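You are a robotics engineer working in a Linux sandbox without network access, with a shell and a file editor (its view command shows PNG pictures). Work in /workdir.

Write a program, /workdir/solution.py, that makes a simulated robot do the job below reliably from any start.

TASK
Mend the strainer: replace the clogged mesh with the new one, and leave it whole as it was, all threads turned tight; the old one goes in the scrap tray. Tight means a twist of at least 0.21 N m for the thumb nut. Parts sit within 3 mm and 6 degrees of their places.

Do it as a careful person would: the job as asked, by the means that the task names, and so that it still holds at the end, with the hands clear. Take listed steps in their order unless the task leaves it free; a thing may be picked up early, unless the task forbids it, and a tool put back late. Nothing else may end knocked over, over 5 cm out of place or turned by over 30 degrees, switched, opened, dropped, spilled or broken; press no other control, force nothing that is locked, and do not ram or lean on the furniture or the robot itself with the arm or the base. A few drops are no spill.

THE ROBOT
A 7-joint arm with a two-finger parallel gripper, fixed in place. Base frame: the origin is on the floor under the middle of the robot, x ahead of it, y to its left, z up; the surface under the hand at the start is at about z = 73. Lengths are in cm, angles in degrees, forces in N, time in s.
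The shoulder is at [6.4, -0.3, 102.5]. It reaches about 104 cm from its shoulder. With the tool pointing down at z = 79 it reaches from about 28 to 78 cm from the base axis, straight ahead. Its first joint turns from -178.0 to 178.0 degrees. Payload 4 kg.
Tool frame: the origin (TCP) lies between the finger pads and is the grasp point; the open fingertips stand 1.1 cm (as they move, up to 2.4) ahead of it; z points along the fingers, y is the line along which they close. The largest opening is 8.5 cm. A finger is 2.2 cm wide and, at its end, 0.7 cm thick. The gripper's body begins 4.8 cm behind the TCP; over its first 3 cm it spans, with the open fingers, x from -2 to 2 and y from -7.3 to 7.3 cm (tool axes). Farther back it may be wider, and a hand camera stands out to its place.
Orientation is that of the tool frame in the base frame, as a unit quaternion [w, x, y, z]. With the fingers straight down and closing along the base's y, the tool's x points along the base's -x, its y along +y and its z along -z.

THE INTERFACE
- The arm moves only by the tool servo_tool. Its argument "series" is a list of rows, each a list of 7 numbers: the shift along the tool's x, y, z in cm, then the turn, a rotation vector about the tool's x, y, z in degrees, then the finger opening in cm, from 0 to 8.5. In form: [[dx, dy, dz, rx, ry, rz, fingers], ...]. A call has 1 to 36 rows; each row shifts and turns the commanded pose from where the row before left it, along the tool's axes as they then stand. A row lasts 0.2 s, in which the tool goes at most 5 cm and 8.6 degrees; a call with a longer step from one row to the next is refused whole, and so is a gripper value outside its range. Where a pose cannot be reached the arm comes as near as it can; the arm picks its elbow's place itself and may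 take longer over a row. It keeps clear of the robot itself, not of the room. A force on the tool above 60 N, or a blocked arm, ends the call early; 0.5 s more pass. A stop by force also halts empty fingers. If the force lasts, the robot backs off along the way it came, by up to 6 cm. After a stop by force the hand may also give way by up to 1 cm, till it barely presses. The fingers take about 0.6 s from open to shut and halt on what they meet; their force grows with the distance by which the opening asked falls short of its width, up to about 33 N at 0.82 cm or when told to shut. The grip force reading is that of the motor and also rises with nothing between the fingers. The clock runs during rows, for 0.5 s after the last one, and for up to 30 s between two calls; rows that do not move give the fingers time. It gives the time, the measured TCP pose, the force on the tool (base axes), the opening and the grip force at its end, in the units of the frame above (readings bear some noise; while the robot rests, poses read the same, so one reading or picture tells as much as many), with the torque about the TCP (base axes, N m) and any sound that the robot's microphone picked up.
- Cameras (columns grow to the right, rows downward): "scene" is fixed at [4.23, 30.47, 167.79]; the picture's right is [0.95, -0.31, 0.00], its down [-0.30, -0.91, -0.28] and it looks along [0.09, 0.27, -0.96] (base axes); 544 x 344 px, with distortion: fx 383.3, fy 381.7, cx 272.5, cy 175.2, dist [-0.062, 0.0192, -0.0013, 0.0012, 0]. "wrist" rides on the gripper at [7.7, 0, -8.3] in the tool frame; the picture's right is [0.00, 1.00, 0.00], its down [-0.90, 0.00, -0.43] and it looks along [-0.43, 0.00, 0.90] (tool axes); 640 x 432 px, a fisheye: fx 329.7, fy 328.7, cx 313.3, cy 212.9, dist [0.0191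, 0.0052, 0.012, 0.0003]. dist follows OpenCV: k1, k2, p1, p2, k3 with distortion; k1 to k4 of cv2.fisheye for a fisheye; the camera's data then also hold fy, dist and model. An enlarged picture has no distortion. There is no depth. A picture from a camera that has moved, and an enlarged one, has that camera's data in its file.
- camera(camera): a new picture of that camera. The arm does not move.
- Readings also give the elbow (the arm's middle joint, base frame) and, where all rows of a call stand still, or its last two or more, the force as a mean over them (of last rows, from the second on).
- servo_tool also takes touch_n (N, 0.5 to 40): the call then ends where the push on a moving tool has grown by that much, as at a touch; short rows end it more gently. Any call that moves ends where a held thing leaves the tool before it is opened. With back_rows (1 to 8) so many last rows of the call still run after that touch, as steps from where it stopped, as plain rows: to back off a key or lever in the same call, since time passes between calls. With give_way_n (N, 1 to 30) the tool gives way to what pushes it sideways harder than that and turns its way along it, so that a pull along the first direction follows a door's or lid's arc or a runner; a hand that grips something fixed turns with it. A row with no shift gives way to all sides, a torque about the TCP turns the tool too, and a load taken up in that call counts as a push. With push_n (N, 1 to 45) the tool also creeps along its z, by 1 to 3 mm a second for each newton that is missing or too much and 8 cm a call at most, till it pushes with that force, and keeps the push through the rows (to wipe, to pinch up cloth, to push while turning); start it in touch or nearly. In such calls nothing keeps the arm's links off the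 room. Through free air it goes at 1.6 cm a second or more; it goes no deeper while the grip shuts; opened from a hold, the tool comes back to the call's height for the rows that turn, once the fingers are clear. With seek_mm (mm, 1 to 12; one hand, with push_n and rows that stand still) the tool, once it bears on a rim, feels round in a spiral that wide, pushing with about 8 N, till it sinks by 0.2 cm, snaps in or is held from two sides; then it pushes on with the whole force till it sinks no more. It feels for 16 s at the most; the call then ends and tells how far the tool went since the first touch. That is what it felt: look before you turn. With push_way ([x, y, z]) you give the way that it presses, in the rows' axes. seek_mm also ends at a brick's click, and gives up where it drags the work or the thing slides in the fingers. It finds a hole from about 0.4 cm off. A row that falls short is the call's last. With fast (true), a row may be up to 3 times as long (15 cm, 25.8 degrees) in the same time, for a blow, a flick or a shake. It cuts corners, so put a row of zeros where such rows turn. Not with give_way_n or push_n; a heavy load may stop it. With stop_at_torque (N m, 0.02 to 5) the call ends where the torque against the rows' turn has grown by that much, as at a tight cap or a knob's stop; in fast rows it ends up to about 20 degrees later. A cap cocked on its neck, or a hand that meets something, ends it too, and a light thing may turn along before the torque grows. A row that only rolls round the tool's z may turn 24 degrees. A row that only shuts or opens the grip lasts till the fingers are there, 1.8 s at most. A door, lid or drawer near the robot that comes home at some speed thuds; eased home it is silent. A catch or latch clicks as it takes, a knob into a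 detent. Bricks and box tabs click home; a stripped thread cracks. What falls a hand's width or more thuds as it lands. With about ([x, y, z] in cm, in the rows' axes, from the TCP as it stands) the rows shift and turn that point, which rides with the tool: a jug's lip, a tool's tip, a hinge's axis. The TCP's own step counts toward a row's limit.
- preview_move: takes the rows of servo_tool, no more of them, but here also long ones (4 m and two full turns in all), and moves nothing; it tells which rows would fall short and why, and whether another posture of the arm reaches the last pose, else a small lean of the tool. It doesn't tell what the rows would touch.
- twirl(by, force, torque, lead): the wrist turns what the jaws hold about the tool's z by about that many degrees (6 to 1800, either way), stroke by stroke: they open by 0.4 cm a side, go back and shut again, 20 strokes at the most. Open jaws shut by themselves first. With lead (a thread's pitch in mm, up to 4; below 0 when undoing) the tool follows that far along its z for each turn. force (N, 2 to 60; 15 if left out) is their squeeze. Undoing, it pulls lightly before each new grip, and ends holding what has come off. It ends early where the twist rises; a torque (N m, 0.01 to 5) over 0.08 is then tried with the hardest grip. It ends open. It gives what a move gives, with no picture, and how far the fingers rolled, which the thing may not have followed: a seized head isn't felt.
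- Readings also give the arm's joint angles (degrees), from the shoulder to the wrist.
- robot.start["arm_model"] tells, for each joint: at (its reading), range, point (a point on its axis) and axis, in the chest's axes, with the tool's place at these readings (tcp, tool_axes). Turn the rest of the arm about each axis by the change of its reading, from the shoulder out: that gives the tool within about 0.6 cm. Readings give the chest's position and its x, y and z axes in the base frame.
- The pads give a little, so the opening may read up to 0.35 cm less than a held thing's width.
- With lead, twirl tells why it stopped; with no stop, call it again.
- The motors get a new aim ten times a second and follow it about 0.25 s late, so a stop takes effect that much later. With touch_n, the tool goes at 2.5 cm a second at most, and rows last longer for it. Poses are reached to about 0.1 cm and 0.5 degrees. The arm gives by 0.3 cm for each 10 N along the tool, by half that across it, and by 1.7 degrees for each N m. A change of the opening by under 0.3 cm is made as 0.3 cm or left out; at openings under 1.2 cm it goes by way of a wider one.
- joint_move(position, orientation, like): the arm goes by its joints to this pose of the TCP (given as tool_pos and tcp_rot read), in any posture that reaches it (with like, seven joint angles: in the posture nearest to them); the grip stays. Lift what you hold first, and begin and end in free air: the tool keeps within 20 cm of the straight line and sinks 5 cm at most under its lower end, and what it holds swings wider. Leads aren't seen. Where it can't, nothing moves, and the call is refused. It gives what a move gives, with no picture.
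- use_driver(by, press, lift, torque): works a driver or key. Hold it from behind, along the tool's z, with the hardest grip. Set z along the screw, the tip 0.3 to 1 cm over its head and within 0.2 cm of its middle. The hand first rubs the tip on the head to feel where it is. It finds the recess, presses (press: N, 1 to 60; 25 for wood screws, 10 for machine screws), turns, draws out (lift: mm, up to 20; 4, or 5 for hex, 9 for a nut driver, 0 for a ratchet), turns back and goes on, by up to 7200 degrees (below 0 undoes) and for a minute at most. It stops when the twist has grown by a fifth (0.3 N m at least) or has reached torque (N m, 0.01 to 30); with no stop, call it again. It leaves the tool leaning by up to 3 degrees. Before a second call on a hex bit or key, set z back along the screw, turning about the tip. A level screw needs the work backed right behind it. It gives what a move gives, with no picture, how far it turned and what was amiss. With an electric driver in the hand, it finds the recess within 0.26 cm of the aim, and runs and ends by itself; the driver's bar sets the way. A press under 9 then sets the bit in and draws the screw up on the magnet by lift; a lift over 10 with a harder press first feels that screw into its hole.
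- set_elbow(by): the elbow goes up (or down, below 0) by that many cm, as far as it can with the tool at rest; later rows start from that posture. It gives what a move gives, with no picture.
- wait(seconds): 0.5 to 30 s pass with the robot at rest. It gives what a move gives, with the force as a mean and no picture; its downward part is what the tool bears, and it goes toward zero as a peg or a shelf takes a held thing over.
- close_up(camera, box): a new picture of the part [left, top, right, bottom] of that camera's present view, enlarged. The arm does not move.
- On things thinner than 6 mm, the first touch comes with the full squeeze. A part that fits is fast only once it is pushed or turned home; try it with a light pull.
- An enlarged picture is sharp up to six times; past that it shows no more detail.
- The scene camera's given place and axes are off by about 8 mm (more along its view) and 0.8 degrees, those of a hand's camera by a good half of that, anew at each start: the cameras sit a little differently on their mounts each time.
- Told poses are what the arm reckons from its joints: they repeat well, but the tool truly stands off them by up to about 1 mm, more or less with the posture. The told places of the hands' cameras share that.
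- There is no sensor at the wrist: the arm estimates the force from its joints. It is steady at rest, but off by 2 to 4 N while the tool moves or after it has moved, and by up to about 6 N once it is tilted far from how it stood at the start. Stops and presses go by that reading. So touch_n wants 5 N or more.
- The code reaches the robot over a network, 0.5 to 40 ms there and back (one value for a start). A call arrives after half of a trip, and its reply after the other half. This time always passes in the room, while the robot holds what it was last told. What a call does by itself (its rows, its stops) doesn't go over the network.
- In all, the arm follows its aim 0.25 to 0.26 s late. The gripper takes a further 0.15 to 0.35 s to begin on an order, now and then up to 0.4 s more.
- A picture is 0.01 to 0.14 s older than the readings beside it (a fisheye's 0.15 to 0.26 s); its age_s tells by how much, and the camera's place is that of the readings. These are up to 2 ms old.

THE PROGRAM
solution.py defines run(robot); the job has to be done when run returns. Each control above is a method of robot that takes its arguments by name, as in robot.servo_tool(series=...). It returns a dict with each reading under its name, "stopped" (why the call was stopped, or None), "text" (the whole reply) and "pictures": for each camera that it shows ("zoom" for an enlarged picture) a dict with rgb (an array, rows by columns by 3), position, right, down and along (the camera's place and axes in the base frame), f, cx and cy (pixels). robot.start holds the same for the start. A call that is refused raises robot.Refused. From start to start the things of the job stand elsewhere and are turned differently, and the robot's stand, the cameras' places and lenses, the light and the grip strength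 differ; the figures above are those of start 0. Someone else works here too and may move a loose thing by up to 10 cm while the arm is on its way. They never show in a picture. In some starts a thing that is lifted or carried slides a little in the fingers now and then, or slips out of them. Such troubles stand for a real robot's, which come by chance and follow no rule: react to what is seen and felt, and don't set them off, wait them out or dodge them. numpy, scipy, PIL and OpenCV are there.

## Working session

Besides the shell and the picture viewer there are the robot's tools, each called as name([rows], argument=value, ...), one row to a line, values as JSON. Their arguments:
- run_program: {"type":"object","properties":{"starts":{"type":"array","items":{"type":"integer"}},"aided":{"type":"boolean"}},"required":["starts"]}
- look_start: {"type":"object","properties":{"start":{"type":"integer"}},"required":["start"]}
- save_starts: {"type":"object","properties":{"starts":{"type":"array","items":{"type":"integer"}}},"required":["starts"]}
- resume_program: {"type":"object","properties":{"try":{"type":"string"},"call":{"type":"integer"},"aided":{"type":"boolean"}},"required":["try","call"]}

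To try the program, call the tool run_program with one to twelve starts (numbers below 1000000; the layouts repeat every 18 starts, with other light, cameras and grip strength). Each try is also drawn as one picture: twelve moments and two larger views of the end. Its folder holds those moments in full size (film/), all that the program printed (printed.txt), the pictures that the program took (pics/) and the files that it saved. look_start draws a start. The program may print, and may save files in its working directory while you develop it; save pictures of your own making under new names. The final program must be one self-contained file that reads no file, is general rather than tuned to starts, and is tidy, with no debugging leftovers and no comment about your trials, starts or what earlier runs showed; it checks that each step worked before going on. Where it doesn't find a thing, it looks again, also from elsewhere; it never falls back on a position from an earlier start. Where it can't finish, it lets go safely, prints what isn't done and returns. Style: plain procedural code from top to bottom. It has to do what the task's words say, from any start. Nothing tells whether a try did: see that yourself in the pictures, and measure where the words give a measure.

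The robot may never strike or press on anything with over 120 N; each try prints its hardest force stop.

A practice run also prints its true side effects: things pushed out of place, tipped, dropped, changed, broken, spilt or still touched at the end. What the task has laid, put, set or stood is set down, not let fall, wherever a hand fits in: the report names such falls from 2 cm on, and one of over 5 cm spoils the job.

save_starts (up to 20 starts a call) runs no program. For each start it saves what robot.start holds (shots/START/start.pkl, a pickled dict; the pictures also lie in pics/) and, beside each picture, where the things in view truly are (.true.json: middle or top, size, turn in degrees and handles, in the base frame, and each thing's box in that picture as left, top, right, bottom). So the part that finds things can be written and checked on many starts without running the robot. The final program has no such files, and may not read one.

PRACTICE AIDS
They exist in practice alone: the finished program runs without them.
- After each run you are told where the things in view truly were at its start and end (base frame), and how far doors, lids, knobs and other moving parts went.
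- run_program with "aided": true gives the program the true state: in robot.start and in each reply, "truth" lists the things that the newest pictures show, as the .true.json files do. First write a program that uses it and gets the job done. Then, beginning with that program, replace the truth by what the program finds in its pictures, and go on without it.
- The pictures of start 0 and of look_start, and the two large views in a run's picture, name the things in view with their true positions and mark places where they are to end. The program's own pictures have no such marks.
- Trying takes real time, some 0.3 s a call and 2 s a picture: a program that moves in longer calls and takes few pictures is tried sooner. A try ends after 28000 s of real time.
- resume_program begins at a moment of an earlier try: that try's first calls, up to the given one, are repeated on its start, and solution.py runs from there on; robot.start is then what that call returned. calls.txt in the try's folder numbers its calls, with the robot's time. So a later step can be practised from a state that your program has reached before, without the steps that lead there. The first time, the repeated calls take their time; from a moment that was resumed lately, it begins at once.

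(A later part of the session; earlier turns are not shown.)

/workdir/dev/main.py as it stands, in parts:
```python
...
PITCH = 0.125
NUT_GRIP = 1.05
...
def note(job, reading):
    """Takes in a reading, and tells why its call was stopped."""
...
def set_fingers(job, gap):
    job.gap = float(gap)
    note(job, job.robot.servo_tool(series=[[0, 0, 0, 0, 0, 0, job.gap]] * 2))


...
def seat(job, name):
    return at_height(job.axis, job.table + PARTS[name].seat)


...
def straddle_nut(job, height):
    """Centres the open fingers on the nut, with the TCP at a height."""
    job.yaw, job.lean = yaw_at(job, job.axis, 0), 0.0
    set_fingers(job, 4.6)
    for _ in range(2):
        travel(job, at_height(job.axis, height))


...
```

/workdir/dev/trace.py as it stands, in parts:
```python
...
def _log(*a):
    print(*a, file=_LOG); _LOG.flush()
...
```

```bash
cd /workdir; sed -n 820,1300p dev/main.py; cat dev/build.sh; cat dev/trace.py
```

```text
    return top - orientation(job.yaw, job.lean) @ job.hold


def pinch_point(name, top, axis):
    """Where a part is pinched: on its axis, near the top or, if it is upside down, the bottom."""
    height = PARTS[name].height
    depth = min(1.5, height / 2)
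    return top - axis * (depth if axis[2] > -0.7 else height - depth)


def grip_position(job, name, top, axis):
    """Where the TCP takes a part, with the fingertips clear of what it rests on."""
    pinch, lean = pinch_point(name, top, axis), np.radians(job.lean)
    lowest = foot_of(name, top, axis)[2] + 0.1 + 2.35 * np.cos(lean) + 1.1 * abs(np.sin(lean))
    back = max(1.3, (lowest - pinch[2]) / np.cos(lean))
    return pinch - back * orientation(job.yaw, job.lean)[:, 2]


def note_hold(job, name, top, axis):
    """Notes where the part's top is in the hand, and the lean at which it would be upright."""
    job.held, job.hold = name, job.rotation.T @ (top - job.position) * [1, 0, 1]
    job.hang = job.position[2] - foot_of(name, top, axis)[2]
    x, _, z = job.rotation.T @ axis
    job.upright = (np.degrees(np.arctan2(x, -z)) + 90) % 360 - 90


def shut_on(job, name):
    set_fingers(job, PARTS[name].squeeze)
    if not grips(job, name):
        set_fingers(job, opening_for(name))
        raise Setback(f"the fingers did not close on the {name}")


def grasp(job, name, top, axis):
    """Lowers the open hand onto a part, grips it and lifts it."""
    position = grip_position(job, name, top, axis)
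    travel(job, position + 3 * UP)
    if not feel_down(job, position, 0.35, force=7):
        raise Setback(f"something is in the way of gripping the {name}")
    shut_on(job, name)
    note_hold(job, name, top, axis)
    lift(job)


def leans_for(name):
    """The leans at which an upright part is held."""
    return [0.0] if name == "nut" else [0.0, 12.0, 24.0, 36.0, -15.0]


def pick_up_standing(job, name, top, goal):
    """Takes a part that was seen upright, in a way that also reaches its goal."""
    choose_turn(job, name, pinch_point(name, top, UP), ROLLS, leans_for(name), goal)
    job.gap = opening_for(name)
    sink(job, top + HOVER * UP)
    top = look_closely(job, name, top, span=1.2, rise=1.0 if name in job.fallen else 0.5)
    if top is None:
        raise Setback(f"the {name} is no longer where it was seen")
    job.places[name], _ = levelled(job, name, top, UP)
    grasp(job, name, job.places[name], UP)


def pick_up_fallen(job, name, top, axis):
    """Takes a part across its axis, with its top toward the camera, so that leaning rights it."""
    if not PARTS[name].underside and axis[2] < 0.15 and axis @ outward(job, top) < 0:
        top, axis = top - PARTS[name].height * axis, -axis
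    heading = np.degrees(np.arctan2(axis[1], axis[0]))
    roll = np.clip((heading - yaw_at(job, top, 0)) % 360 - 180, -165, 165)
    choose_turn(job, name, pinch_point(name, top, axis), [roll] if axis[2] > -0.95 else ROLLS,
                [LEAST_LEAN, -10.0, 5.0, 20.0, 35.0])
    job.gap = opening_for(name)
    sink(job, grip_position(job, name, top, axis) + 7 * UP)
    top, axis, support = look_at_fallen(job, name, foot_of(name, top, axis), axis)
    if support < 0.5:
        raise Setback(f"the {name} is no longer where it was seen")
    grasp(job, name, *levelled(job, name, top, axis))


def lift(job):
    """Draws the held part straight up until it is clear of the stud's top."""
    stopped = move(job, at_height(job.position, job.table + STUD_TOP + 1.5 + job.hang), step=1.0)
    check_hold(job)
    if stopped:
        raise Setback(f"the {job.held} could not be lifted")


def carry_over(job, top):
    """Brings the held part over a place, and sees how it then sits."""
    name = job.held
    choose_turn(job, name, pinch_point(name, top, UP), ROLLS, [job.upright])
    travel(job, tcp_for(job, at_height(top, carry_height(job, name))))
    measure_hold(job)


def release(job, top):
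    name, job.held = job.held, None
    job.places[name] = top
    job.fallen.discard(name)
    set_fingers(job, opening_for(name))
    travel(job, at_height(job.position, top[2] + HOVER + 1))


def touch_down(job, top, slack):
    """Lowers the held part until it or the fingers touch, which has to be within a slack of its place."""
    if not feel_down(job, tcp_for(job, top - UP), 1 + slack, force=6.5):
        lift(job)
        survey(job, job.axis)
        raise Setback(f"something is in the way of setting the {job.held} down")


def set_down(job, foot):
    """Stands the held part on a point of the table or the tray."""
    name = job.held
    top = foot + PARTS[name].height * UP
    carry_over(job, top)
    travel(job, tcp_for(job, top + 4 * UP))
    measure_hold(job)
    touch_down(job, top, 0.5)
    release(job, top)
    if look_closely(job, name, top, rise=0.5) is None:
        raise Setback(f"the {name} does not stand where it was put")


def turn_and_lay(job):
    """Sets the held part down in the open, turned toward upright as far as the hand can lean."""
    name, gripped = job.held, job.lean
    foot = free_spot(job, name, nearest=52)
    lean = next(job.upright - tilt for tilt in (0, 90, 180, 270)
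                if job.upright - tilt < MOST_LEAN + 12)
    choose_turn(job, name, foot + 2 * UP, ROLLS[np.abs(ROLLS) < 50],
                [np.clip(lean, LEAST_LEAN, MOST_LEAN)])
    lean, job.lean = job.lean, gripped
    move(job, at_height(foot, job.position[2]), step=2.5)
    check_hold(job)
    job.lean = lean
    axis = orientation(job.yaw, lean - job.upright) @ -UP
    top = foot - foot_of(name, 0, axis)
    travel(job, tcp_for(job, top + 4 * UP))
    touch_down(job, top, 1.8)
    job.held = None
    job.fallen.add(name)
    set_fingers(job, opening_for(name))
    straighten_arm(job, foot)


def fetch(job, name, goal):
    """Gets a part into the hand, upright. A fallen one is first stood up, in as many turns as it takes."""
    for _ in range(7):
        if job.held != name:
            top, axis = locate(job, name)
            if axis[2] < 0.97:
                pick_up_fallen(job, name, top, axis)
            elif name == "nut" and apart(top, job.axis) < 0.8:
                unscrew_nut(job)
            else:
                pick_up_standing(job, name, top, goal)
        if min(leans_for(name)) - 6 < job.upright < max(leans_for(name)) + 6:
            return
        turn_and_lay(job)
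    raise Setback(f"the {name} could not be stood up")


def lower_onto_stud(job, top, slack):
    """Threads the held part over the stud, down to a place. True if it gets there."""
    name = job.held
    entry = job.table + STUD_TOP + PARTS[name].height
    travel(job, tcp_for(job, at_height(top, entry + 0.9)))
    travel(job, tcp_for(job, at_height(top, entry + 0.5)))
    if name == "cover":
        for height in (top[2] + 5, top[2] + 3, top[2] + 2.2):
            if move(job, tcp_for(job, at_height(top, height)), step=0.4, touch_n=9):
                break
        check_hold(job)
        measure_hold(job)
    goal = tcp_for(job, top - 0.5 * UP)
    if feel_down(job, goal, 0.5 + slack, force=7):
        return True
    for _ in range(2):
        down = (job.rotation.T @ -UP).tolist()
        note(job, job.robot.servo_tool(series=[[0, 0, 0, 0, 0, 0, job.gap]] * 2,
                                       push_n=10, seek_mm=5, push_way=down))
        check_hold(job)
        measure_hold(job)
        height = tcp_for(job, top)[2]
        if job.position[2] < height + slack or feel_down(
                job, at_height(job.position, height - 0.5), 0.5 + slack, force=7):
            return True
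    return False


def keep_trying(job, step, *arguments):
    """Does a step, and begins it anew after a setback, unless the same one keeps coming."""
    setbacks = []
    while True:
        try:
            return step(job, *arguments)
        except (Setback, job.robot.Refused) as setback:
            setbacks.append(str(setback))
            limit = 15 if "slipped" in setbacks[-1] else 2 if "not found" in setbacks[-1] else 5
            if setbacks.count(setbacks[-1]) >= limit or len(setbacks) >= 30:
                raise


# ---------------------------------------------------------------------------- the steps

def pull_test(job):
    """Pulls lightly on the gripped nut. True if it comes along, false if its thread holds it."""
    height = job.position[2]
    move(job, job.position + 0.4 * UP, step=0.1)
    if job.position[2] > height + 0.25:
        return True
    move(job, job.position - 0.4 * UP, step=0.1)
    return False


def straddle_nut(job, height):
    """Centres the open fingers on the nut, with the TCP at a height."""
    job.yaw, job.lean = yaw_at(job, job.axis, 0), 0.0
    set_fingers(job, 4.6)
    for _ in range(2):
        travel(job, at_height(job.axis, height))


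def unscrew_nut(job):
    """Turns the nut off its thread, and lifts it."""
    job.yaw, job.lean = yaw_at(job, job.axis, 0), 0.0
    travel(job, seat(job, "nut") + (HOVER + 1) * UP)
    height = lowest = seat(job, "nut")[2] + NUT_GRIP
    for _ in range(6):
        straddle_nut(job, height)
        stopped = note(job, job.robot.twirl(by=-800, force=25, lead=-10 * PITCH))
        job.yaw = hand_angles(job)[0]
        if "come off" not in stopped:
            height = min(job.position[2], lowest + 0.8)
            straddle_nut(job, height)
        shut_on(job, "nut")
        note_hold(job, "nut", job.position - NUT_GRIP * UP, UP)
        if pull_test(job):
            return lift(job)
        job.held = None
    raise Setback("the nut does not come off")


def lay_aside(job, name):
    fetch(job, name, None)
    set_down(job, free_spot(job, name))


def discard(job, name):
    tray = find_tray(job)
    fetch(job, name, tray)
    set_down(job, tray)
    if apart(find_tray(job), job.places[name]) > 3:
        raise Setback(f"the {name} is not in the tray")


def refit(job, name):
    top = seat(job, name)
    fetch(job, name, top)
    carry_over(job, top)
    if not lower_onto_stud(job, top, 0.3):
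        lift(job)
        raise Setback(f"the {name} does not go onto its seat")
    release(job, top)
    seen = look_closely(job, name, top, span=0.6, rise=1.0)
    if seen is None or np.linalg.norm(seen - top) > 0.45:
        raise Setback(f"the {name} does not sit on its seat")


def start_nut(job):
    """Sets the nut on the stud and turns it, without letting go, until the thread holds it."""
    top = seat(job, "nut") + 0.8 * UP
    fetch(job, "nut", top)
    carry_over(job, top)
    for shift in np.concatenate([np.zeros((2, 3)), circle(0.15, 4), circle(0.28, 6)]):
        job.yaw = yaw_at(job, top, 140)
        travel(job, tcp_for(job, top + shift + 1.2 * UP))
        measure_hold(job)
        travel(job, tcp_for(job, top + shift + 0.8 * UP))
        travel(job, tcp_for(job, top + shift + 0.45 * UP))
        feel_down(job, tcp_for(job, top + shift - 0.5 * UP), 0.8)
        job.yaw -= 280
        move(job, job.position - (0.1 + PITCH * 280 / 360) * UP)
        check_hold(job)
        if not pull_test(job):
            job.held, job.places["nut"] = None, top
            return
        travel(job, job.position + 0.8 * UP)
    raise Setback("the nut does not take on its thread")


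def tighten_nut(job):
    """Runs the nut down, then tries its twist slowly and sees that it sits on the cover."""
    top = seat(job, "nut")
    height = min(job.position[2], top[2] + NUT_GRIP + 0.8)
    for _ in range(6):
        straddle_nut(job, height)
        stopped = note(job, job.robot.twirl(by=1800, force=20, lead=10 * PITCH, torque=TIGHT))
        height = max(job.position[2], top[2] + NUT_GRIP)
        if "torque" in stopped:
            break
    straddle_nut(job, height)
    shut_on(job, "nut")
    rows = [[0, 0, 0, 0, 0, 0.6, job.gap]] * 36
    stopped = note(job, job.robot.servo_tool(series=rows, stop_at_torque=TIGHT))
    set_fingers(job, 5.0)
    if "torque" not in stopped and "twist" not in stopped:
        raise Setback("the nut is not tight")
    travel(job, top + HOVER * UP)
    seen = look_closely(job, "nut", top, span=0.6, rise=1.0)
    if seen is None or seen[2] > top[2] + 0.35:
        raise Setback("the nut is not down on the cover")


def withdraw(job):
    """Sets down whatever is still held, and takes the hand clear."""
    try:
        if job.held:
            lift(job)
            turn_and_lay(job)
        rise(job, job.table + 25)
    except (Setback, job.robot.Refused) as trouble:
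        print(f"The hand could not be cleared: {trouble}.")


def run(robot):
    start = robot.start
    job = SimpleNamespace(robot=robot, table=TABLE_GUESS, axis=None, places={}, held=None, gap=8.5,
                          fallen=set(), camera_error=np.zeros(7), table_tint=None)
    note(job, start)
    job.shoulder = np.add(start["chest position"], start["arm_model"]["point"][0]) * [1, 1, 0]
    job.shoulder[2] = start["chest position"][2] + start["arm_model"]["point"][1][2]
    picture = start["pictures"]["wrist"]
    job.lens = dict(picture, position=job.rotation.T @ (picture["position"] - job.position))
    for key in ("right", "down", "along"):
        job.lens[key] = job.rotation.T @ picture[key]

    steps = [
        ("find the strainer", find_strainer),
        ("measure the strainer", calibrate),
        ("find the new mesh", locate, "new mesh"),
        ("take off the nut", lay_aside, "nut"),
        ("take off the cover", lay_aside, "cover"),
        ("take off the retainer", lay_aside, "retainer"),
        ("put the clogged mesh in the tray", discard, "old mesh"),
        ("fit the new mesh", refit, "new mesh"),
        ("refit the retainer", refit, "retainer"),
        ("refit the cover", refit, "cover"),
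        ("start the nut on its thread", start_nut),
        ("tighten the nut", tighten_nut),
    ]
    try:
        while steps:
            keep_trying(job, *steps[0][1:])
            steps.pop(0)
        print("The strainer is mended.")
    except (Setback, robot.Refused) as trouble:
        print(f"Stopped: {trouble}. Not done: {', '.join(step[0] for step in steps)}.")
    withdraw(job)
#!/bin/sh
cd /workdir && cat dev/main.py dev/trace.py > solution.py && python -m py_compile solution.py && echo built


# ============================================================ development wrapper
import sys, pickle as _pk, time as _time, traceback as _tb
_LOG = open('log.txt', 'w')
_SH = []
_ST = dict(T={}, step='', job=None, sb=[])
_NM = {'nut': 'thumb nut', 'cover': 'strainer cover', 'retainer': 'mesh retainer', 'old mesh': 'clogged mesh', 'new mesh': 'new mesh'}
np.set_printoptions(precision=2, suppress=True, linewidth=200)
def _log(*a):
    print(*a, file=_LOG); _LOG.flush()
def _brief(r):
    T = {t['name']: t for t in r.get('truth', [])}
    _ST['T'].update(T)
    return ' '.join('%s%s/%s/%s' % (k, T[n].get('centre', T[n].get('top')), T[n]['yaw'], T[n].get('tilt')) for k, n in (('N', 'thumb nut'), ('C', 'strainer cover'), ('R', 'mesh retainer'), ('O', 'clogged mesh'), ('M', 'new mesh'), ('T', 'scrap')) if n in T).replace(', ', ',')
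def _ttop(name):
    t = _ST['T'].get(_NM[name])
    return None if not t else np.array([*t['centre'][:2], t['centre'][2] + PARTS[name].height / 2])
class _Proxy:
    def __init__(s, r):
        s._r = r; s.start = r.start; s.Refused = r.Refused; s.n = 0; s.last = ''
    def __getattr__(s, k):
        f = getattr(s._r, k)
        def g(**kw):
            r = f(**kw); s.n += 1
            opts = {a: b for a, b in kw.items() if a not in ('series', 'like', 'orientation', 'camera')}
            if 'series' in kw: opts['n'] = len(kw['series'])
            if k in ('camera', 'close_up'):
                p = dict(list(r['pictures'].values())[0]); j = _ST['job']
                p['rgb'] = cv2.imencode('.jpg', p['rgb'], [cv2.IMWRITE_JPEG_QUALITY, 95])[1]
                _SH.append(dict(tag='%d %s' % (s.n, _ST['step']), pic=p, truth=r.get('truth'), p=j.position, R=j.rotation, err=j.camera_error, tint=j.table_tint, held=j.held, table=j.table, axis=j.axis, places=dict(j.places), shoulder=j.shoulder))
                _log('  #%d' % s.n, k, opts)
            else:
                extra = {a: r[a] for a in r if a in ('heard', 'fingers rolled', 'strokes') or a.startswith('out of') or a.startswith('the tool went')}
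                _log('  #%d' % s.n, k[:5], opts, 't', r['time_s'], r['tool_pos'], 'F', r['wrist_force'], 'tz', r['torque'][2], 'gap', r['finger_gap'], r['finger_force'], 'q7', r['joint angles'][6], (r['stopped'] or '')[:75], extra or '')
                if 'heard' in r: _ST['sb'].append('heard %s #%d' % (r['heard'], s.n))
            b = _brief(r)
            if b != s.last: _log('        ', b); s.last = b
            return r
        return g
def _wrap(name, after=None, step=False):
    f = globals()[name]
    def g(*a, **kw):
        if step:
            _ST['job'] = a[0]; _ST['step'] = ' '.join([name, *map(str, a[1:])]); _log('=====', _ST['step'])
        t = _time.process_time()
        try: out = f(*a, **kw)
        except Setback as e:
            if step: _log('!!!!! setback', e); _ST['sb'].append('%s #%d' % (e, a[0].robot.n))
            raise
        if after and not (name == 'fit_part' and sys._getframe(1).f_code.co_name == 'fit_resting'): _log('   >', name, after(out, *a), 'cpu %.1f' % (_time.process_time() - t))
        return out
    globals()[name] = g
def _err(name, top):
    t = _ttop(name)
    return '' if t is None else 'err %s' % (top - t)
for _n in ('find_strainer', 'calibrate', 'lay_aside', 'discard', 'refit', 'start_nut', 'tighten_nut', 'withdraw'):
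    _wrap(_n, step=True)
_wrap('fit_part', lambda o, v, n, *a: '%s top %s axis %s sup %.2f col %.2f %s' % (n, o[0], o[1], o[2], colour_shares(v, n, o[0][None], o[1][None])[0], _err(n, o[0])))
_wrap('solve_camera', lambda o, *a: '%s %s %.2f %s' % (o[0], o[1], o[2], _err('cover', o[1])))
_wrap('likely_places', lambda o, v, n, *a: '%s %s' % (n, [p[:2].round(1).tolist() for p in o]))
_wrap('choose_turn', lambda o, j, n, top, *a: '%s roll %.0f lean %.0f' % (n, j.yaw - yaw_at(j, top, 0), j.lean))
_wrap('measure_hold', lambda o, j: 'hold %s lean %.1f' % (j.hold, j.lean))
_wrap('look_at_fallen', lambda o, j, n, *a: '%s foot %s axis %s sup %.2f' % (n, foot_of(n, o[0], o[1]), o[1], o[2]))
_wrap('likely_feet', lambda o, j, v, n: '%s %s' % (n, [p.round(1).tolist() for p in o[2:]]))
_wrap('note_hold', lambda o, j, *a: 'hold %s upright %.0f' % (j.hold, j.upright))
_wrap('turn_and_lay', lambda o, *a: '')
_wrap('free_spot', lambda o, *a: o)
_wrap('find_tray', lambda o, *a: o)
_wrap('pull_test', lambda o, *a: o)
_run = run
def run(robot):
    p = _Proxy(robot); _brief(robot.start)
    try: _run(p)
    except Exception: print(_tb.format_exc()[-900:])
    finally:
        _pk.dump(_SH, open('shots.pkl', 'wb'))
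        print('calls', p.n, '; '.join(_ST['sb'])[:900])
```

```bash
cd /workdir; ls runs | tail -40; cat dev/ls.sh dev/lg.sh dev/lt.sh; cat dev/resume.py; cat dev/body_rec.py; for r in runs/012_start5 runs/012_start11; do grep -n -A30 'tighten_nut' $r/log.txt | cut -c1-260 | head -60; done
```

```text
002_start10
003_start10
004_start10
005_start10
006_start10
007_start10
008_start10
009_start0
009_start1
009_start2
009_start3
009_start4
009_start5
010_start0
011_start2
011_start7
012_start1
012_start10
012_start11
012_start13
012_start14
012_start16
012_start17
012_start4
012_start5
012_start6
012_start8
012_start9
013_start10
014_start10
015_start16
016_start4
#!/bin/sh
# short log: decisions, touches and truth of one part letter (optional)
grep -v "close_up\|camera {}" /workdir/runs/$1/log.txt | awk -v a="$2" -v b="$3" 'BEGIN{p=(a=="")} /^  #/{n=substr($1,2)+0; p=(a==""||(n>=a&&n<=b))} p' | grep "^=\|^!\|^   >\|stopped\|reach\|heard" | grep -v "look_at_fallen.*sup 0.[0-4]\|look_at_fallen.*sup -0" | sed -e 's/ cpu [0-9.]*//' -e 's/stopped in row \([0-9]*\): the force on the tool.*/TOUCH \1/' | cut -c1-200
#!/bin/sh
# usage: lg.sh run from to
grep -v '^         [A-Z]\[' /workdir/runs/$1/log.txt | awk -v a="#$2" -v b="#$3" '$1==a{p=1} $1==b{p=0} p' | grep -v close_up | sed -e 's/ cpu [0-9.]*//' -e 's/stopped in row \([0-9]*\): the force on the tool.*/TOUCH \1/' | cut -c1-190
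#!/bin/sh
# like lg.sh, with the truth lines
awk -v a="#$2" -v b="#$3" '$1==a{p=1} $1==b{p=0} p' /workdir/runs/$1/log.txt | grep -v close_up | sed -e 's/ cpu [0-9.]*//' -e 's/stopped in row \([0-9]*\): the force on the tool.*/TOUCH \1/' -e 's/ T\[.*//' | cut -c1-220
"""usage: resume.py RUN CALL body.py  -> solution.py that restores the job as of that call and runs body(job)"""
import sys,pickle,base64,numpy as np,re
from scipy.spatial.transform import Rotation
run,call,body=sys.argv[1],int(sys.argv[2]),sys.argv[3]
S=pickle.load(open('/workdir/runs/%s/shots.pkl'%run,'rb'))
n=int(run.split('start')[-1])
s=[x for x in S if int(x['tag'].split()[0])<=call][-1]
f=[x for x in S if x['pic'].get('model')=='fisheye'][0]
lens={k:v for k,v in f['pic'].items() if k!='rgb'}
lens['position']=f['R'].T@(np.array(lens['position'])-f['p'])
for k in ('right','down','along'): lens[k]=f['R'].T@np.array(lens[k])
if 'shoulder' in s: sh=s['shoulder']
else:
    st=pickle.load(open('/workdir/shots/%d/start.pkl'%n,'rb'))
    sh=np.add(st["chest position"], st["arm_model"]["point"][0]) * [1, 1, 0]; sh[2]=st["chest position"][2] + st["arm_model"]["point"][1][2]
def plain(v):
    if isinstance(v,np.ndarray): return 'np.array(%r)'%v.tolist()
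    if isinstance(v,dict): return '{'+', '.join('%r: %s'%(k,plain(x)) for k,x in v.items())+'}'
    if isinstance(v,np.floating): return repr(float(v))
    return repr(v)
state=dict(table=s['table'],axis=s['axis'],places=s['places'],camera_error=s['err'],table_tint=s['tint'],shoulder=sh,lens=lens)
src=open('/workdir/dev/main.py').read()+open('/workdir/dev/trace.py').read()+'\n'+open(body).read()+'''

def _run(robot):
    job = SimpleNamespace(robot=robot, held=None, fallen=set(), **%s)
    job.lens['rgb'] = np.zeros((432, 640, 3), np.uint8)
    robot.n = %d
    _ST['job'] = job
    note(job, robot.start)
    job.gap = min(8.5, robot.start['finger_gap'])
    job.yaw, job.lean = hand_angles(job)
    body(job)
'''%(plain(state),call)
open('/workdir/solution.py','w').write(src);compile(src,'s','exec');print('built',s['tag'],list(s['places']))
def body(job):
    job.fallen.add(NAME); job.places.pop(NAME, None)
    keep_trying(job, lay_aside, NAME)
389:===== tighten_nut
390-  #221 servo {'n': 2} t 587.7 [62.04, -7.07, 88.49] F [1.7, -0.7, 1.1] tz 0.04 gap 4.64 0.1 q7 -120.5  
391-  #222 servo {'n': 24} t 593.0 [61.99, -6.84, 88.65] F [2.2, -2.7, 0.5] tz 0.04 gap 4.64 0.0 q7 1.0  
392-  #223 servo {'n': 3} t 594.1 [62.11, -6.99, 88.48] F [0.8, -1.1, 1.6] tz 0.07 gap 4.64 0.1 q7 1.5  
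393-  #224 twirl {'by': 1800, 'force': 20, 'lead': 1.25, 'torque': 0.35} t 658.6 [62.09, -6.99, 88.25] F [1.8, -0.2, 1.3] tz 0.08 gap 4.71 0.1 q7 -164.7  {'fingers rolled': 910.0, 'strokes': 6}
394-         N[62.1,-7.0,86.5]/-31.0/0 C[62.1,-6.9,80.7]/-90.0/0 O[63.7,-30.7,76.5]/-111.0/0 M[62.2,-6.9,79.9]/69.0/0 T[63.6,-30.6,73.4]/-93.0/None
395-  #225 servo {'n': 2} t 659.5 [62.09, -6.99, 88.24] F [1.8, -0.2, 1.4] tz 0.09 gap 4.71 0.1 q7 -164.7  
396-  #226 servo {'n': 32} t 666.4 [62.12, -7.01, 88.28] F [0.2, -0.5, 0.7] tz -0.17 gap 4.71 0.1 q7 0.3  
397-  #227 servo {'n': 3} t 667.5 [62.1, -6.96, 88.16] F [2.7, -0.8, -2.3] tz -0.13 gap 4.71 0.1 q7 0.6  
398-  #228 twirl {'by': 1800, 'force': 20, 'lead': 1.25, 'torque': 0.35} t 732.6 [62.09, -7.0, 87.91] F [1.4, -1.5, 0.3] tz 0.02 gap 4.71 0.0 q7 -165.0  {'fingers rolled': 910.0, 'strokes': 6}
399-         N[62.1,-7.0,86.2]/142.0/0 C[62.1,-6.9,80.7]/-90.0/0 O[63.7,-30.7,76.5]/-111.0/0 M[62.2,-6.9,79.9]/69.0/0 T[63.6,-30.6,73.4]/-93.0/None
400-  #229 servo {'n': 2} t 733.5 [62.09, -7.0, 87.9] F [1.4, -1.5, 0.3] tz 0.02 gap 4.71 0.1 q7 -165.0  
401-  #230 servo {'n': 32} t 740.4 [62.13, -6.93, 87.83] F [1.9, -1.8, 0.0] tz 0.12 gap 4.71 0.1 q7 0.5  
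402-  #231 servo {'n': 3} t 741.5 [62.1, -7.07, 88.08] F [0.6, -2.9, -0.9] tz -0.04 gap 4.71 0.0 q7 0.7  
403-  #232 twirl {'by': 1800, 'force': 20, 'lead': 1.25, 'torque': 0.35} t 756.0 [62.12, -6.95, 88.07] F [1.2, -0.1, 2.0] tz 0.01 gap 4.85 0.0 q7 -73.3 the twist at the wrist rose to the torque asked for {'fingers rolled': 73.0, 'strokes': 3}
404-         N[62.1,-7.0,86.1]/72.0/0 C[62.1,-6.9,80.7]/-90.0/0 O[63.7,-30.7,76.5]/-111.0/0 M[62.2,-6.9,79.9]/69.0/0 T[63.6,-30.6,73.4]/-93.0/None
405-  #233 servo {'n': 2} t 756.9 [62.12, -6.95, 88.07] F [1.1, -0.1, 2.0] tz 0.01 gap 4.52 0.1 q7 -73.3  
406-  #234 servo {'n': 16} t 760.6 [62.11, -6.96, 88.04] F [2.2, -0.3, 0.0] tz -0.1 gap 4.52 0.0 q7 0.5  
407-  #235 servo {'n': 3} t 761.7 [62.12, -6.96, 88.04] F [2.2, -0.3, 0.0] tz -0.09 gap 4.52 0.0 q7 0.5  
408-  #236 servo {'n': 2} t 763.2 [62.11, -7.0, 88.05] F [1.9, -0.8, -0.3] tz -0.08 gap 3.12 36.5 q7 0.6  
409-  #237 servo {'stop_at_torque': 0.35, 'n': 36} t 772.2 [62.1, -7.0, 88.03] F [0.3, -1.8, 1.4] tz -0.01 gap 3.15 36.4 q7 -17.9  
410-  #238 servo {'n': 2} t 773.5 [62.1, -7.0, 88.03] F [-0.4, -1.9, 0.9] tz 0.01 gap 5.04 0.0 q7 -18.3  
411-!!!!! setback the nut is not tight
412:===== tighten_nut
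413-  #239 servo {'n': 2} t 774.6 [62.1, -7.0, 88.03] F [-0.3, -1.9, 0.8] tz 0.01 gap 4.64 0.1 q7 -18.3  
414-  #240 servo {'n': 6} t 776.3 [62.15, -6.97, 88.12] F [1.0, -1.1, 0.2] tz 0.18 gap 4.64 0.1 q7 1.2  
415-  #241 servo {'n': 3} t 777.4 [62.08, -6.94, 88.06] F [1.1, -1.4, -0.7] tz 0.06 gap 4.64 0.0 q7 0.3  
416-  #242 twirl {'by': 1800, 'force': 20, 'lead': 1.25, 'torque': 0.35} t 804.1 [62.15, -7.02, 88.08] F [0.8, -1.9, 2.8] tz 0.07 gap 4.71 0.0 q7 -18.3 the twist at the wrist rose to the torque asked for {'fingers rolled': 203.0, 'strokes': 4}
417-         N[62.1,-7.0,86.1]/75.0/0 C[62.1,-6.9,80.7]/-90.0/0 O[63.7,-30.7,76.5]/-111.0/0 M[62.2,-6.9,79.9]/69.0/0 T[63.6,-30.6,73.4]/-93.0/None
418-  #243 servo {'n': 2} t 805.0 [62.15, -7.02, 88.08] F [0.8, -2.0, 2.8] tz 0.06 gap 4.71 0.0 q7 -18.3  
419-  #244 servo {'n': 6} t 806.7 [62.05, -6.98, 88.07] F [2.1, -0.5, 0.9] tz -0.1 gap 4.71 0.0 q7 0.2  
420-  #245 servo {'n': 3} t 807.9 [62.16, -6.99, 88.07] F [0.7, -1.1, 0.8] tz -0.1 gap 4.71 0.0 q7 0.6  
421-  #246 servo {'n': 2} t 809.2 [62.16, -7.01, 88.08] F [0.4, -1.9, -0.4] tz -0.19 gap 3.15 37.1 q7 0.9  
422-  #247 servo {'stop_at_torque': 0.35, 'n': 36} t 810.4 [62.17, -7.01, 88.08] F [0.3, -2.0, -0.9] tz -0.03 gap 3.15 36.9 q7 0.3 stopped in row 3: the torque grew by the amount asked; the commanded pose i 
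423-  #248 servo {'n': 2} t 811.7 [62.17, -7.01, 88.08] F [0.2, -2.1, -0.9] tz -0.15 gap 4.96 0.1 q7 0.4  
424-  #249 servo {'n': 3} t 812.8 [62.12, -6.99, 90.97] F [0.6, 0.4, 0.4] tz 0.04 gap 4.96 0.0 q7 0.7  
425-  #250 close_up {'box': [223, 180, 396, 352]}
426-   > fit_part nut top [62.11 -7.   86.99] axis [0. 0. 1.] sup 0.90 col 1.00 err [ 0.01 -0.    0.09] cpu 0.1
427-===== withdraw
428-  #251 servo {'n': 4} t 814.2 [62.04, -6.97, 97.96] F [1.0, -1.0, 1.3] tz -0.09 gap 4.96 0.1 q7 0.7  
425:===== tighten_nut
426-  #235 servo {'n': 2} t 628.1 [55.92, 39.01, 88.81] F [0.9, -1.1, 0.4] tz 0.06 gap 4.64 0.1 q7 -129.3  
427-         N[55.9,39.0,86.8]/-178.0/0 C[55.9,39.0,80.7]/-46.0/0 R[56.0,39.0,83.7]/-72.0/0 O[69.3,20.7,76.5]/-65.0/0 M[55.9,39.0,79.9]/80.0/0 T[69.0,20.9,73.4]/-52.0/None
428-  #236 servo {'n': 24} t 633.4 [55.9, 38.94, 88.8] F [1.6, 0.0, 2.1] tz -0.06 gap 4.64 0.0 q7 -3.1  
429-  #237 servo {'n': 3} t 634.6 [56.02, 38.98, 88.7] F [1.0, -0.6, 1.9] tz -0.04 gap 4.64 0.1 q7 -3.1  
430-  #238 twirl {'by': 1800, 'force': 20, 'lead': 1.25, 'torque': 0.35} t 698.7 [55.95, 38.95, 88.53] F [2.4, -0.8, 1.8] tz 0.08 gap 4.8 0.1 q7 -157.7  {'fingers rolled': 890.0, 'strokes': 6}
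431-         N[55.9,39.0,86.5]/11.0/0 C[55.9,39.0,80.7]/-46.0/0 R[56.0,39.0,83.7]/-72.0/0 O[69.3,20.7,76.5]/-65.0/0 M[55.9,39.0,79.9]/80.0/0 T[69.0,20.9,73.4]/-52.0/None
432-  #239 servo {'n': 2} t 699.6 [55.95, 38.95, 88.53] F [2.5, -0.8, 1.9] tz 0.08 gap 4.8 0.1 q7 -157.7  
433-  #240 servo {'n': 29} t 705.9 [55.94, 38.93, 88.52] F [0.3, -2.7, 2.1] tz 0.03 gap 4.48 0.2 q7 -2.8  
434-  #241 servo {'n': 3} t 707.0 [56.01, 38.94, 88.5] F [1.4, -1.5, 0.1] tz 0.0 gap 4.48 0.0 q7 -2.9  
435-  #242 twirl {'by': 1800, 'force': 20, 'lead': 1.25, 'torque': 0.35} t 770.8 [55.94, 38.92, 88.19] F [1.3, -0.3, 2.5] tz 0.08 gap 4.8 0.0 q7 -157.0  {'fingers rolled': 890.0, 'strokes': 6}
436-         N[55.9,39.0,86.2]/-159.0/0 C[55.9,39.0,80.7]/-46.0/0 R[56.0,39.0,83.7]/-72.0/0 O[69.3,20.7,76.5]/-65.0/0 M[55.9,39.0,79.9]/80.0/0 T[69.0,20.9,73.4]/-52.0/None
437-  #243 servo {'n': 2} t 771.8 [55.94, 38.92, 88.19] F [1.3, -0.4, 2.4] tz 0.08 gap 4.52 0.0 q7 -157.0  
438-  #244 servo {'n': 29} t 778.1 [55.98, 38.91, 88.19] F [1.9, -1.1, 0.4] tz 0.1 gap 4.52 0.1 q7 -3.4  
439-  #245 servo {'n': 3} t 779.2 [55.98, 38.91, 88.2] F [3.5, -1.4, 1.9] tz 0.12 gap 4.52 0.1 q7 -3.1  
440-  #246 twirl {'by': 1800, 'force': 20, 'lead': 1.25, 'torque': 0.35} t 795.1 [55.92, 38.93, 88.24] F [1.5, -1.0, 0.5] tz -0.09 gap 4.72 0.0 q7 -48.9 the twist at the wrist rose to the torque asked for {'fingers rolled': 91.0, 'strokes': 3}
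441-         N[55.9,39.0,86.1]/93.0/0 C[55.9,39.0,80.7]/-46.0/0 R[56.0,39.0,83.7]/-72.0/0 O[69.3,20.7,76.5]/-65.0/0 M[55.9,39.0,79.9]/80.0/0 T[69.0,20.9,73.4]/-52.0/None
442-  #247 servo {'n': 2} t 796.0 [55.92, 38.93, 88.24] F [1.4, -0.9, 0.5] tz -0.09 gap 4.72 0.0 q7 -48.9  
443-  #248 servo {'n': 10} t 798.6 [55.99, 38.93, 88.22] F [0.9, -2.8, 2.9] tz 0.01 gap 4.72 0.1 q7 -3.2  
444-  #249 servo {'n': 3} t 799.7 [55.99, 38.94, 88.23] F [1.0, -2.6, 2.8] tz 0.01 gap 4.72 0.0 q7 -3.2  
445-  #250 servo {'n': 2} t 801.5 [55.99, 38.94, 88.34] F [1.7, 1.6, 2.6] tz -0.12 gap 3.16 30.4 q7 -3.3  
446-  #251 servo {'stop_at_torque': 0.35, 'n': 36} t 812.5 [55.93, 38.93, 88.29] F [3.5, -1.8, 1.1] tz 0.17 gap 3.08 29.5 q7 -22.0  
447-         N[55.9,39.0,86.1]/92.0/0 C[55.9,39.0,80.7]/-46.0/0 R[56.0,39.0,83.7]/-72.0/0 O[69.3,20.7,76.5]/-65.0/0 M[55.9,39.0,79.9]/80.0/0 T[69.0,20.9,73.4]/-52.0/None
448-  #252 servo {'n': 2} t 814.0 [55.92, 38.93, 88.3] F [3.5, -1.4, 0.8] tz -0.1 gap 5.04 0.0 q7 -22.5  
449-!!!!! setback the nut is not tight
450:===== tighten_nut
451-  #253 servo {'n': 2} t 815.4 [55.92, 38.93, 88.3] F [3.6, -1.2, 0.8] tz -0.09 gap 4.64 0.1 q7 -22.5  
452-  #254 servo {'n': 6} t 817.1 [56.06, 38.95, 88.27] F [0.8, -2.8, 2.4] tz -0.08 gap 4.64 0.1 q7 -3.4  
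453-  #255 servo {'n': 3} t 818.2 [55.89, 38.84, 88.32] F [1.0, -0.8, 2.3] tz -0.09 gap 4.64 0.1 q7 -3.5  
454-  #256 twirl {'by': 1800, 'force': 20, 'lead': 1.25, 'torque': 0.35} t 829.8 [55.91, 38.89, 88.26] F [1.1, 0.0, 2.6] tz 0.01 gap 4.8 0.2 q7 -4.0 the twist at the wrist rose to the torque asked for {'fingers rolled': 1.0, 'strokes': 2}
455-  #257 servo {'n': 2} t 830.8 [55.91, 38.89, 88.26] F [1.1, -0.2, 2.6] tz 0.01 gap 4.52 0.1 q7 -4.0  
456-  #258 servo {'n': 3} t 831.9 [55.91, 38.89, 88.26] F [2.1, -2.2, 2.4] tz 0.01 gap 4.52 0.0 q7 -3.5  
457-  #259 servo {'n': 3} t 833.0 [55.98, 38.92, 88.25] F [2.9, -1.5, 1.6] tz 0.03 gap 4.52 0.0 q7 -3.2  
458-  #260 servo {'n': 2} t 834.6 [55.96, 38.95, 88.27] F [1.5, -1.1, 2.5] tz 0.2 gap 3.16 29.2 q7 -3.1  
459-  #261 servo {'stop_at_torque': 0.35, 'n': 36} t 835.7 [55.96, 38.94, 88.27] F [0.1, -1.2, 1.6] tz 0.16 gap 3.16 29.8 q7 -3.4 stopped in row 3: the torque grew by the amount asked; the commanded pose i 
460-  #262 servo {'n': 2} t 837.0 [55.96, 38.94, 88.27] F [0.6, -1.6, 1.2] tz 0.0 gap 5.0 0.0 q7 -3.4  
461-  #263 servo {'n': 3} t 838.2 [55.96, 38.92, 90.99] F [2.2, -1.0, 1.6] tz -0.01 gap 5.0 0.0 q7 -3.2  
462-  #264 close_up {'box': [221, 166, 387, 331]}
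463-         N[55.9,39.0,86.1]/92.0/0 C[55.9,39.0,80.7]/-46.0/0 O[69.3,20.7,76.5]/-65.0/0 M[55.9,39.0,79.9]/80.0/0 T[69.0,20.9,73.4]/-52.0/None
464-   > fit_part nut top [55.98 38.95 87.01] axis [0. 0. 1.] sup 0.91 col 1.00 err [ 0.08 -0.05  0.11] cpu 0.1
465-===== withdraw
466-  #265 servo {'n': 4} t 839.6 [55.98, 38.97, 98.03] F [0.8, -0.2, 2.0] tz 0.04 gap 5.0 0.1 q7 -2.5  
```

```bash
cd /workdir; cat > dev/body_tq.py <<'EOF'
def body(job):
    top = seat(job, "nut")
    for tq in (0.09, 0.15, 0.21, 0.28, 0.35, 0.45, 0.6):
        straddle_nut(job, top[2] + NUT_GRIP)
        _log('---- torque', tq)
        note(job, job.robot.twirl(by=600, force=20, lead=10 * PITCH, torque=tq))
        print(tq, job.reading['text'][:400])
EOF
python dev/resume.py 012_start5 231 dev/body_tq.py
```

```text
built 213 start_nut ['nut', 'cover', 'retainer', 'old mesh', 'new mesh']
```

resume_program(try="012_start5", call=231, aided=true)

```text
start 5: the program ran to its end; ended at 951 s after 28 calls; force stops 0; side effects: none; picture: runs/017_start5/film.png
truly, at the start (base frame, cm): new mesh middle [68.3, -15.7, 76.1], turned 34.0 degrees; strainer cover middle [62.1, -7.0, 80.7], turned -90.0 degrees; thumb nut middle [62.1, -7.0, 86.1], turned -90.0 degrees; clogged mesh middle [62.1, -7.0, 79.9], turned -90.0 degrees; scrap top [63.6, -30.6, 73.4], turned -93.0 degrees
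truly, at the end (base frame, cm): new mesh middle [62.2, -6.9, 79.9], turned 69.0 degrees; strainer cover middle [62.1, -6.9, 80.7], turned -90.0 degrees; thumb nut middle [62.1, -7.0, 86.1], turned 68.0 degrees; clogged mesh middle [63.7, -30.7, 76.5], turned -111.0 degrees; scrap top [63.6, -30.6, 73.4], turned -93.0 degrees; leaflet middle [86.8, -16.3, 86.3], turned -97.0 degrees; scrap tray middle [63.6, -30.6, 74.1], turned -93.0 degrees; neck seal middle [57.6, 29.5, 73.6], turned -90.0 degrees; pump head middle [72.1, 32.7, 74.3], turned -180.0 degrees; screw collar middle [64.1, 35.5, 74.8], turned 90.0 degrees
 [[1.0, 0.0, 0.0], [0.0, 1.0, 0.0], [0.0, 0.0, 1.0]]

0.15 time_s: 774.1
tool_pos: [62.06, -6.97, 88.02]
tcp_rot: [0.002, 0.997, -0.071, -0.002]
wrist_force: [-1.0, -1.0, 0.2]
mean force: [-0.97, -0.9, 0.24]
torque: [0.36, -0.37, 0.03]
finger_gap: 4.81
finger_force: 0.0
joint angles: [-6.6, 42.9, 0.9, 74.3, -0.5, 63.1, -0.6]
elbow: [34.39, -3.79, 133.29]
chest position: [-0.0, -0.01, 102.49]
chest axes: [[1.0, 0.0, 0.0], [0.0, 1.0, 0.0], [0.0, 0.0, 1.0]]

0.21 time_s: 789.4
tool_pos: [62.22, -7.04, 87.97]
tcp_rot: [-0.004, 0.997, -0.082, 0.002]
wrist_force: [1.2, -0.6, 0.6]
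mean force: [1.29, -0.56, 0.68]
torque: [0.14, -0.01, 0.02]
finger_gap: 4.81
finger_force: 0.0
joint angles: [-7.0, 42.8, 0.9, 74.6, -1.3, 62.4, -1.1]
elbow: [34.29, -3.99, 133.3]
chest position: [-0.0, -0.01, 102.49]
chest axes: [[1.0, 0.0, 0.0], [0.0, 1.0, 0.0], [0.0, 0.0, 1.0]]
fi
0.28 time_s: 805.0
tool_pos: [62.05, -6.98, 88.05]
tcp_rot: [0.0, 0.955, -0.295, 0.003]
wrist_force: [1.2, -0.6, 2.2]
mean force: [1.14, -0.51, 2.25]
torque: [0.07, 0.08, 0.07]
finger_gap: 4.85
finger_force: 0.1
joint angles: [-3.1, 42.5, 7.6, 75.2, -5.7, 62.4, -22.9]
elbow: [34.39, -2.09, 133.49]
chest position: [-0.0, -0.01, 102.49]
chest axes: [[1.0, 0.0, 0.0], [0.0, 1.0, 0.0], [0.0, 0.0, 1.0]]
fing
0.35 time_s: 832.3
tool_pos: [62.09, -6.95, 87.84]
tcp_rot: [0.001, 0.832, -0.555, -0.001]
wrist_force: [0.1, -0.3, 1.1]
mean force: [0.14, -0.24, 1.16]
torque: [0.07, -0.19, 0.01]
finger_gap: 4.71
finger_force: 0.1
joint angles: [1.3, 43.3, 16.0, 74.9, -12.2, 63.5, -51.5]
elbow: [35.01, 0.09, 133.01]
chest position: [-0.0, -0.01, 102.49]
chest axes: [[1.0, 0.0, 0.0], [0.0, 1.0, 0.0], [0.0, 0.0, 1.0]]

0.45 time_s: 910.4
tool_pos: [62.08, -7.07, 88.12]
tcp_rot: [0.005, 0.758, 0.652, -0.004]
wrist_force: [-1.2, -0.3, -0.6]
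mean force: [-1.27, -0.32, -0.6]
torque: [0.12, -0.37, -0.17]
finger_gap: 4.71
finger_force: 0.0
joint angles: [-17.7, 44.7, -20.7, 73.9, 16.9, 64.3, 76.6]
elbow: [33.9, -9.5, 132.6]
chest position: [-0.0, -0.01, 102.49]
chest axes: [[1.0, 0.0, 0.0], [0.0, 1.0, 0.0], [0.0, 0.0, 1.0]
0.6 time_s: 950.8
tool_pos: [62.09, -6.99, 87.79]
tcp_rot: [0.003, -0.368, 0.93, 0.002]
wrist_force: [2.4, 1.3, 1.8]
mean force: [2.35, 1.33, 1.8]
torque: [-0.18, 0.27, 0.0]
finger_gap: 4.67
finger_force: 0.1
joint angles: [9.8, 45.4, 32.9, 75.8, -25.5, 65.9, -111.2]
elbow: [35.89, 4.5, 131.78]
chest position: [-0.0, -0.01, 102.49]
chest axes: [[1.0, 0.0, 0.0], [0.0, 1.0, 0.0], [0.0, 0.0, 1.0]]
finger
calls 259
```

```bash
cd /workdir; grep -v servo runs/017_start5/log.txt | sed -e 's/ C\[.*//' | cut -c1-250
```

```text
         N[62.1,-7.0,86.2]/142.0/0
---- torque 0.09
  #235 twirl {'by': 600, 'force': 20, 'lead': 1.25, 'torque': 0.09} t 759.0 [62.07, -7.01, 87.87] F [-0.2, 1.7, 1.0] tz -0.14 gap 4.77 0.1 q7 0.0 the twist at the wrist rose to the torque asked for {'fingers rolled': 41.0, 'strokes': 2}
         N[62.1,-7.0,86.1]/82.0/0
---- torque 0.15
  #239 twirl {'by': 600, 'force': 20, 'lead': 1.25, 'torque': 0.15} t 774.1 [62.06, -6.97, 88.02] F [-1.0, -1.0, 0.2] tz 0.03 gap 4.81 0.0 q7 -0.6 the twist at the wrist rose to the torque asked for {'fingers rolled': 2.0, 'strokes': 2}
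         N[62.1,-7.0,86.1]/81.0/0
---- torque 0.21
  #243 twirl {'by': 600, 'force': 20, 'lead': 1.25, 'torque': 0.21} t 789.4 [62.22, -7.04, 87.97] F [1.2, -0.6, 0.6] tz 0.02 gap 4.81 0.0 q7 -1.1 the twist at the wrist rose to the torque asked for {'fingers rolled': 2.0, 'strokes': 2}
---- torque 0.28
  #247 twirl {'by': 600, 'force': 20, 'lead': 1.25, 'torque': 0.28} t 805.0 [62.05, -6.98, 88.05] F [1.2, -0.6, 2.2] tz 0.07 gap 4.85 0.1 q7 -22.9 the twist at the wrist rose to the torque asked for {'fingers rolled': 21.0, 'strokes': 2}
         N[62.1,-7.0,86.1]/71.0/0
---- torque 0.35
  #251 twirl {'by': 600, 'force': 20, 'lead': 1.25, 'torque': 0.35} t 832.3 [62.09, -6.95, 87.84] F [0.1, -0.3, 1.1] tz 0.01 gap 4.71 0.1 q7 -51.5 the twist at the wrist rose to the torque asked for {'fingers rolled': 56.0, 'strokes': 4}
         N[62.1,-7.0,86.1]/70.0/0
---- torque 0.45
  #255 twirl {'by': 600, 'force': 20, 'lead': 1.25, 'torque': 0.45} t 910.4 [62.08, -7.07, 88.12] F [-1.2, -0.3, -0.6] tz -0.17 gap 4.71 0.0 q7 76.6 the twist at the wrist rose to the torque asked for {'fingers rolled': 440.0, 'strokes': 8}
         N[62.1,-7.0,86.1]/69.0/0
---- torque 0.6
  #259 twirl {'by': 600, 'force': 20, 'lead': 1.25, 'torque': 0.6} t 950.8 [62.09, -6.99, 87.79] F [2.4, 1.3, 1.8] tz 0.0 gap 4.67 0.1 q7 -111.2 the twist at the wrist rose to the torque asked for {'fingers rolled': 299.0, 'strokes': 4}
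         N[62.1,-7.0,86.1]/68.0/0
```

```bash
cd /workdir; cat > dev/body_tq.py <<'EOF'
def body(job):
    top = seat(job, "nut")
    for gap, way in ((4.6, 1), (0.0, 1), (4.6, 1), (0.0, 1), (0.0, -1), (4.6, -1)):
        straddle_nut(job, top[2] + NUT_GRIP)
        set_fingers(job, gap)
        tz = []
        _log('---- gap', gap, way)
        for i in range(16):
            note(job, job.robot.servo_tool(series=[[0, 0, 0, 0, 0, way * 2.0, job.gap]]))
            tz.append(job.reading['torque'][2])
        print(gap, way, 'mean %.3f sd %.3f' % (np.mean(tz), np.std(tz)), tz)
EOF
python dev/resume.py 012_start11 246 dev/body_tq.py
```

```text
built 227 start_nut ['nut', 'cover', 'retainer', 'old mesh', 'new mesh']
```

resume_program(try="012_start11", call=246, aided=true)

```text
start 11: the program ran to its end; ended at 901 s after 120 calls; force stops 0; side effects: none; picture: runs/018_start11/film.png
truly, at the start (base frame, cm): new mesh middle [30.0, 49.9, 76.1], turned -180.0 degrees; mesh retainer middle [55.9, 39.0, 83.7], turned -45.0 degrees; strainer cover middle [55.9, 39.0, 80.7], turned -45.0 degrees; thumb nut middle [55.9, 39.0, 86.1], turned -45.0 degrees; clogged mesh middle [55.9, 39.0, 79.9], turned -45.0 degrees; scrap top [69.0, 20.9, 73.4], turned -52.0 degrees
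truly, at the end (base frame, cm): new mesh middle [55.9, 39.0, 79.9], turned 80.0 degrees; strainer cover middle [55.9, 39.0, 80.7], turned -46.0 degrees; thumb nut middle [55.9, 39.0, 86.2], turned 113.0 degrees; clogged mesh middle [69.3, 20.7, 76.5], turned -65.0 degrees; scrap top [69.0, 20.9, 73.4], turned -52.0 degrees; leaflet middle [77.7, 53.0, 86.3], turned -57.0 degrees; scrap tray middle [69.0, 20.9, 74.1], turned -52.0 degrees; neck seal middle [26.9, 61.6, 73.6], turned -45.0 degrees; pump head middle [34.9, 74.1, 74.3], turned -135.0 degrees; screw collar middle [27.3, 70.4, 74.8], turned 135.0 degrees
4.6 1 mean 0.031 sd 0.033 [0.07, 0.05, 0.11, 0.05, 0.03, 0.06, 0.06, 0.04, 0.01, 0.02, 0.0, 0.02, 0.0, -0.01, -0.02, 0.01]
0.0 1 mean 0.333 sd 0.181 [0.38, 0.36, 0.31, 0.3, 0.24, 0.21, 0.14, 0.04, -0.03, 0.28, 0.52, 0.64, 0.54, 0.52, 0.51, 0.37]
4.6 1 mean -0.051 sd 0.054 [-0.07, -0.07, -0.06, -0.03, -0.05, 0.01, 0.05, 0.04, -0.02, -0.09, -0.13, -0.16, -0.08, -0.05, -0.08, -0.03]
0.0 1 mean 0.291 sd 0.130 [0.39, 0.3, 0.31, 0.28, 0.22, 0.22, 0.18, 0.05, 0.06, 0.23, 0.32, 0.47, 0.51, 0.47, 0.39, 0.25]
0.0 -1 mean -0.166 sd 0.151 [-0.2, -0.08, -0.08, -0.27, -0.43, -0.52, -0.26, -0.27, -0.24, -0.13, -0.04, 0.01, -0.01, -0.05, -0.03, -0.06]
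4.6 -1 mean -0.044 sd 0.056 [-0.03, -0.02, -0.02, 0.0, 0.01, 0.02, 0.0, 0.0, 0.02, -0.03, -0.08, -0.06, -0.14, -0.15, -0.13, -0.1]
calls 366
```

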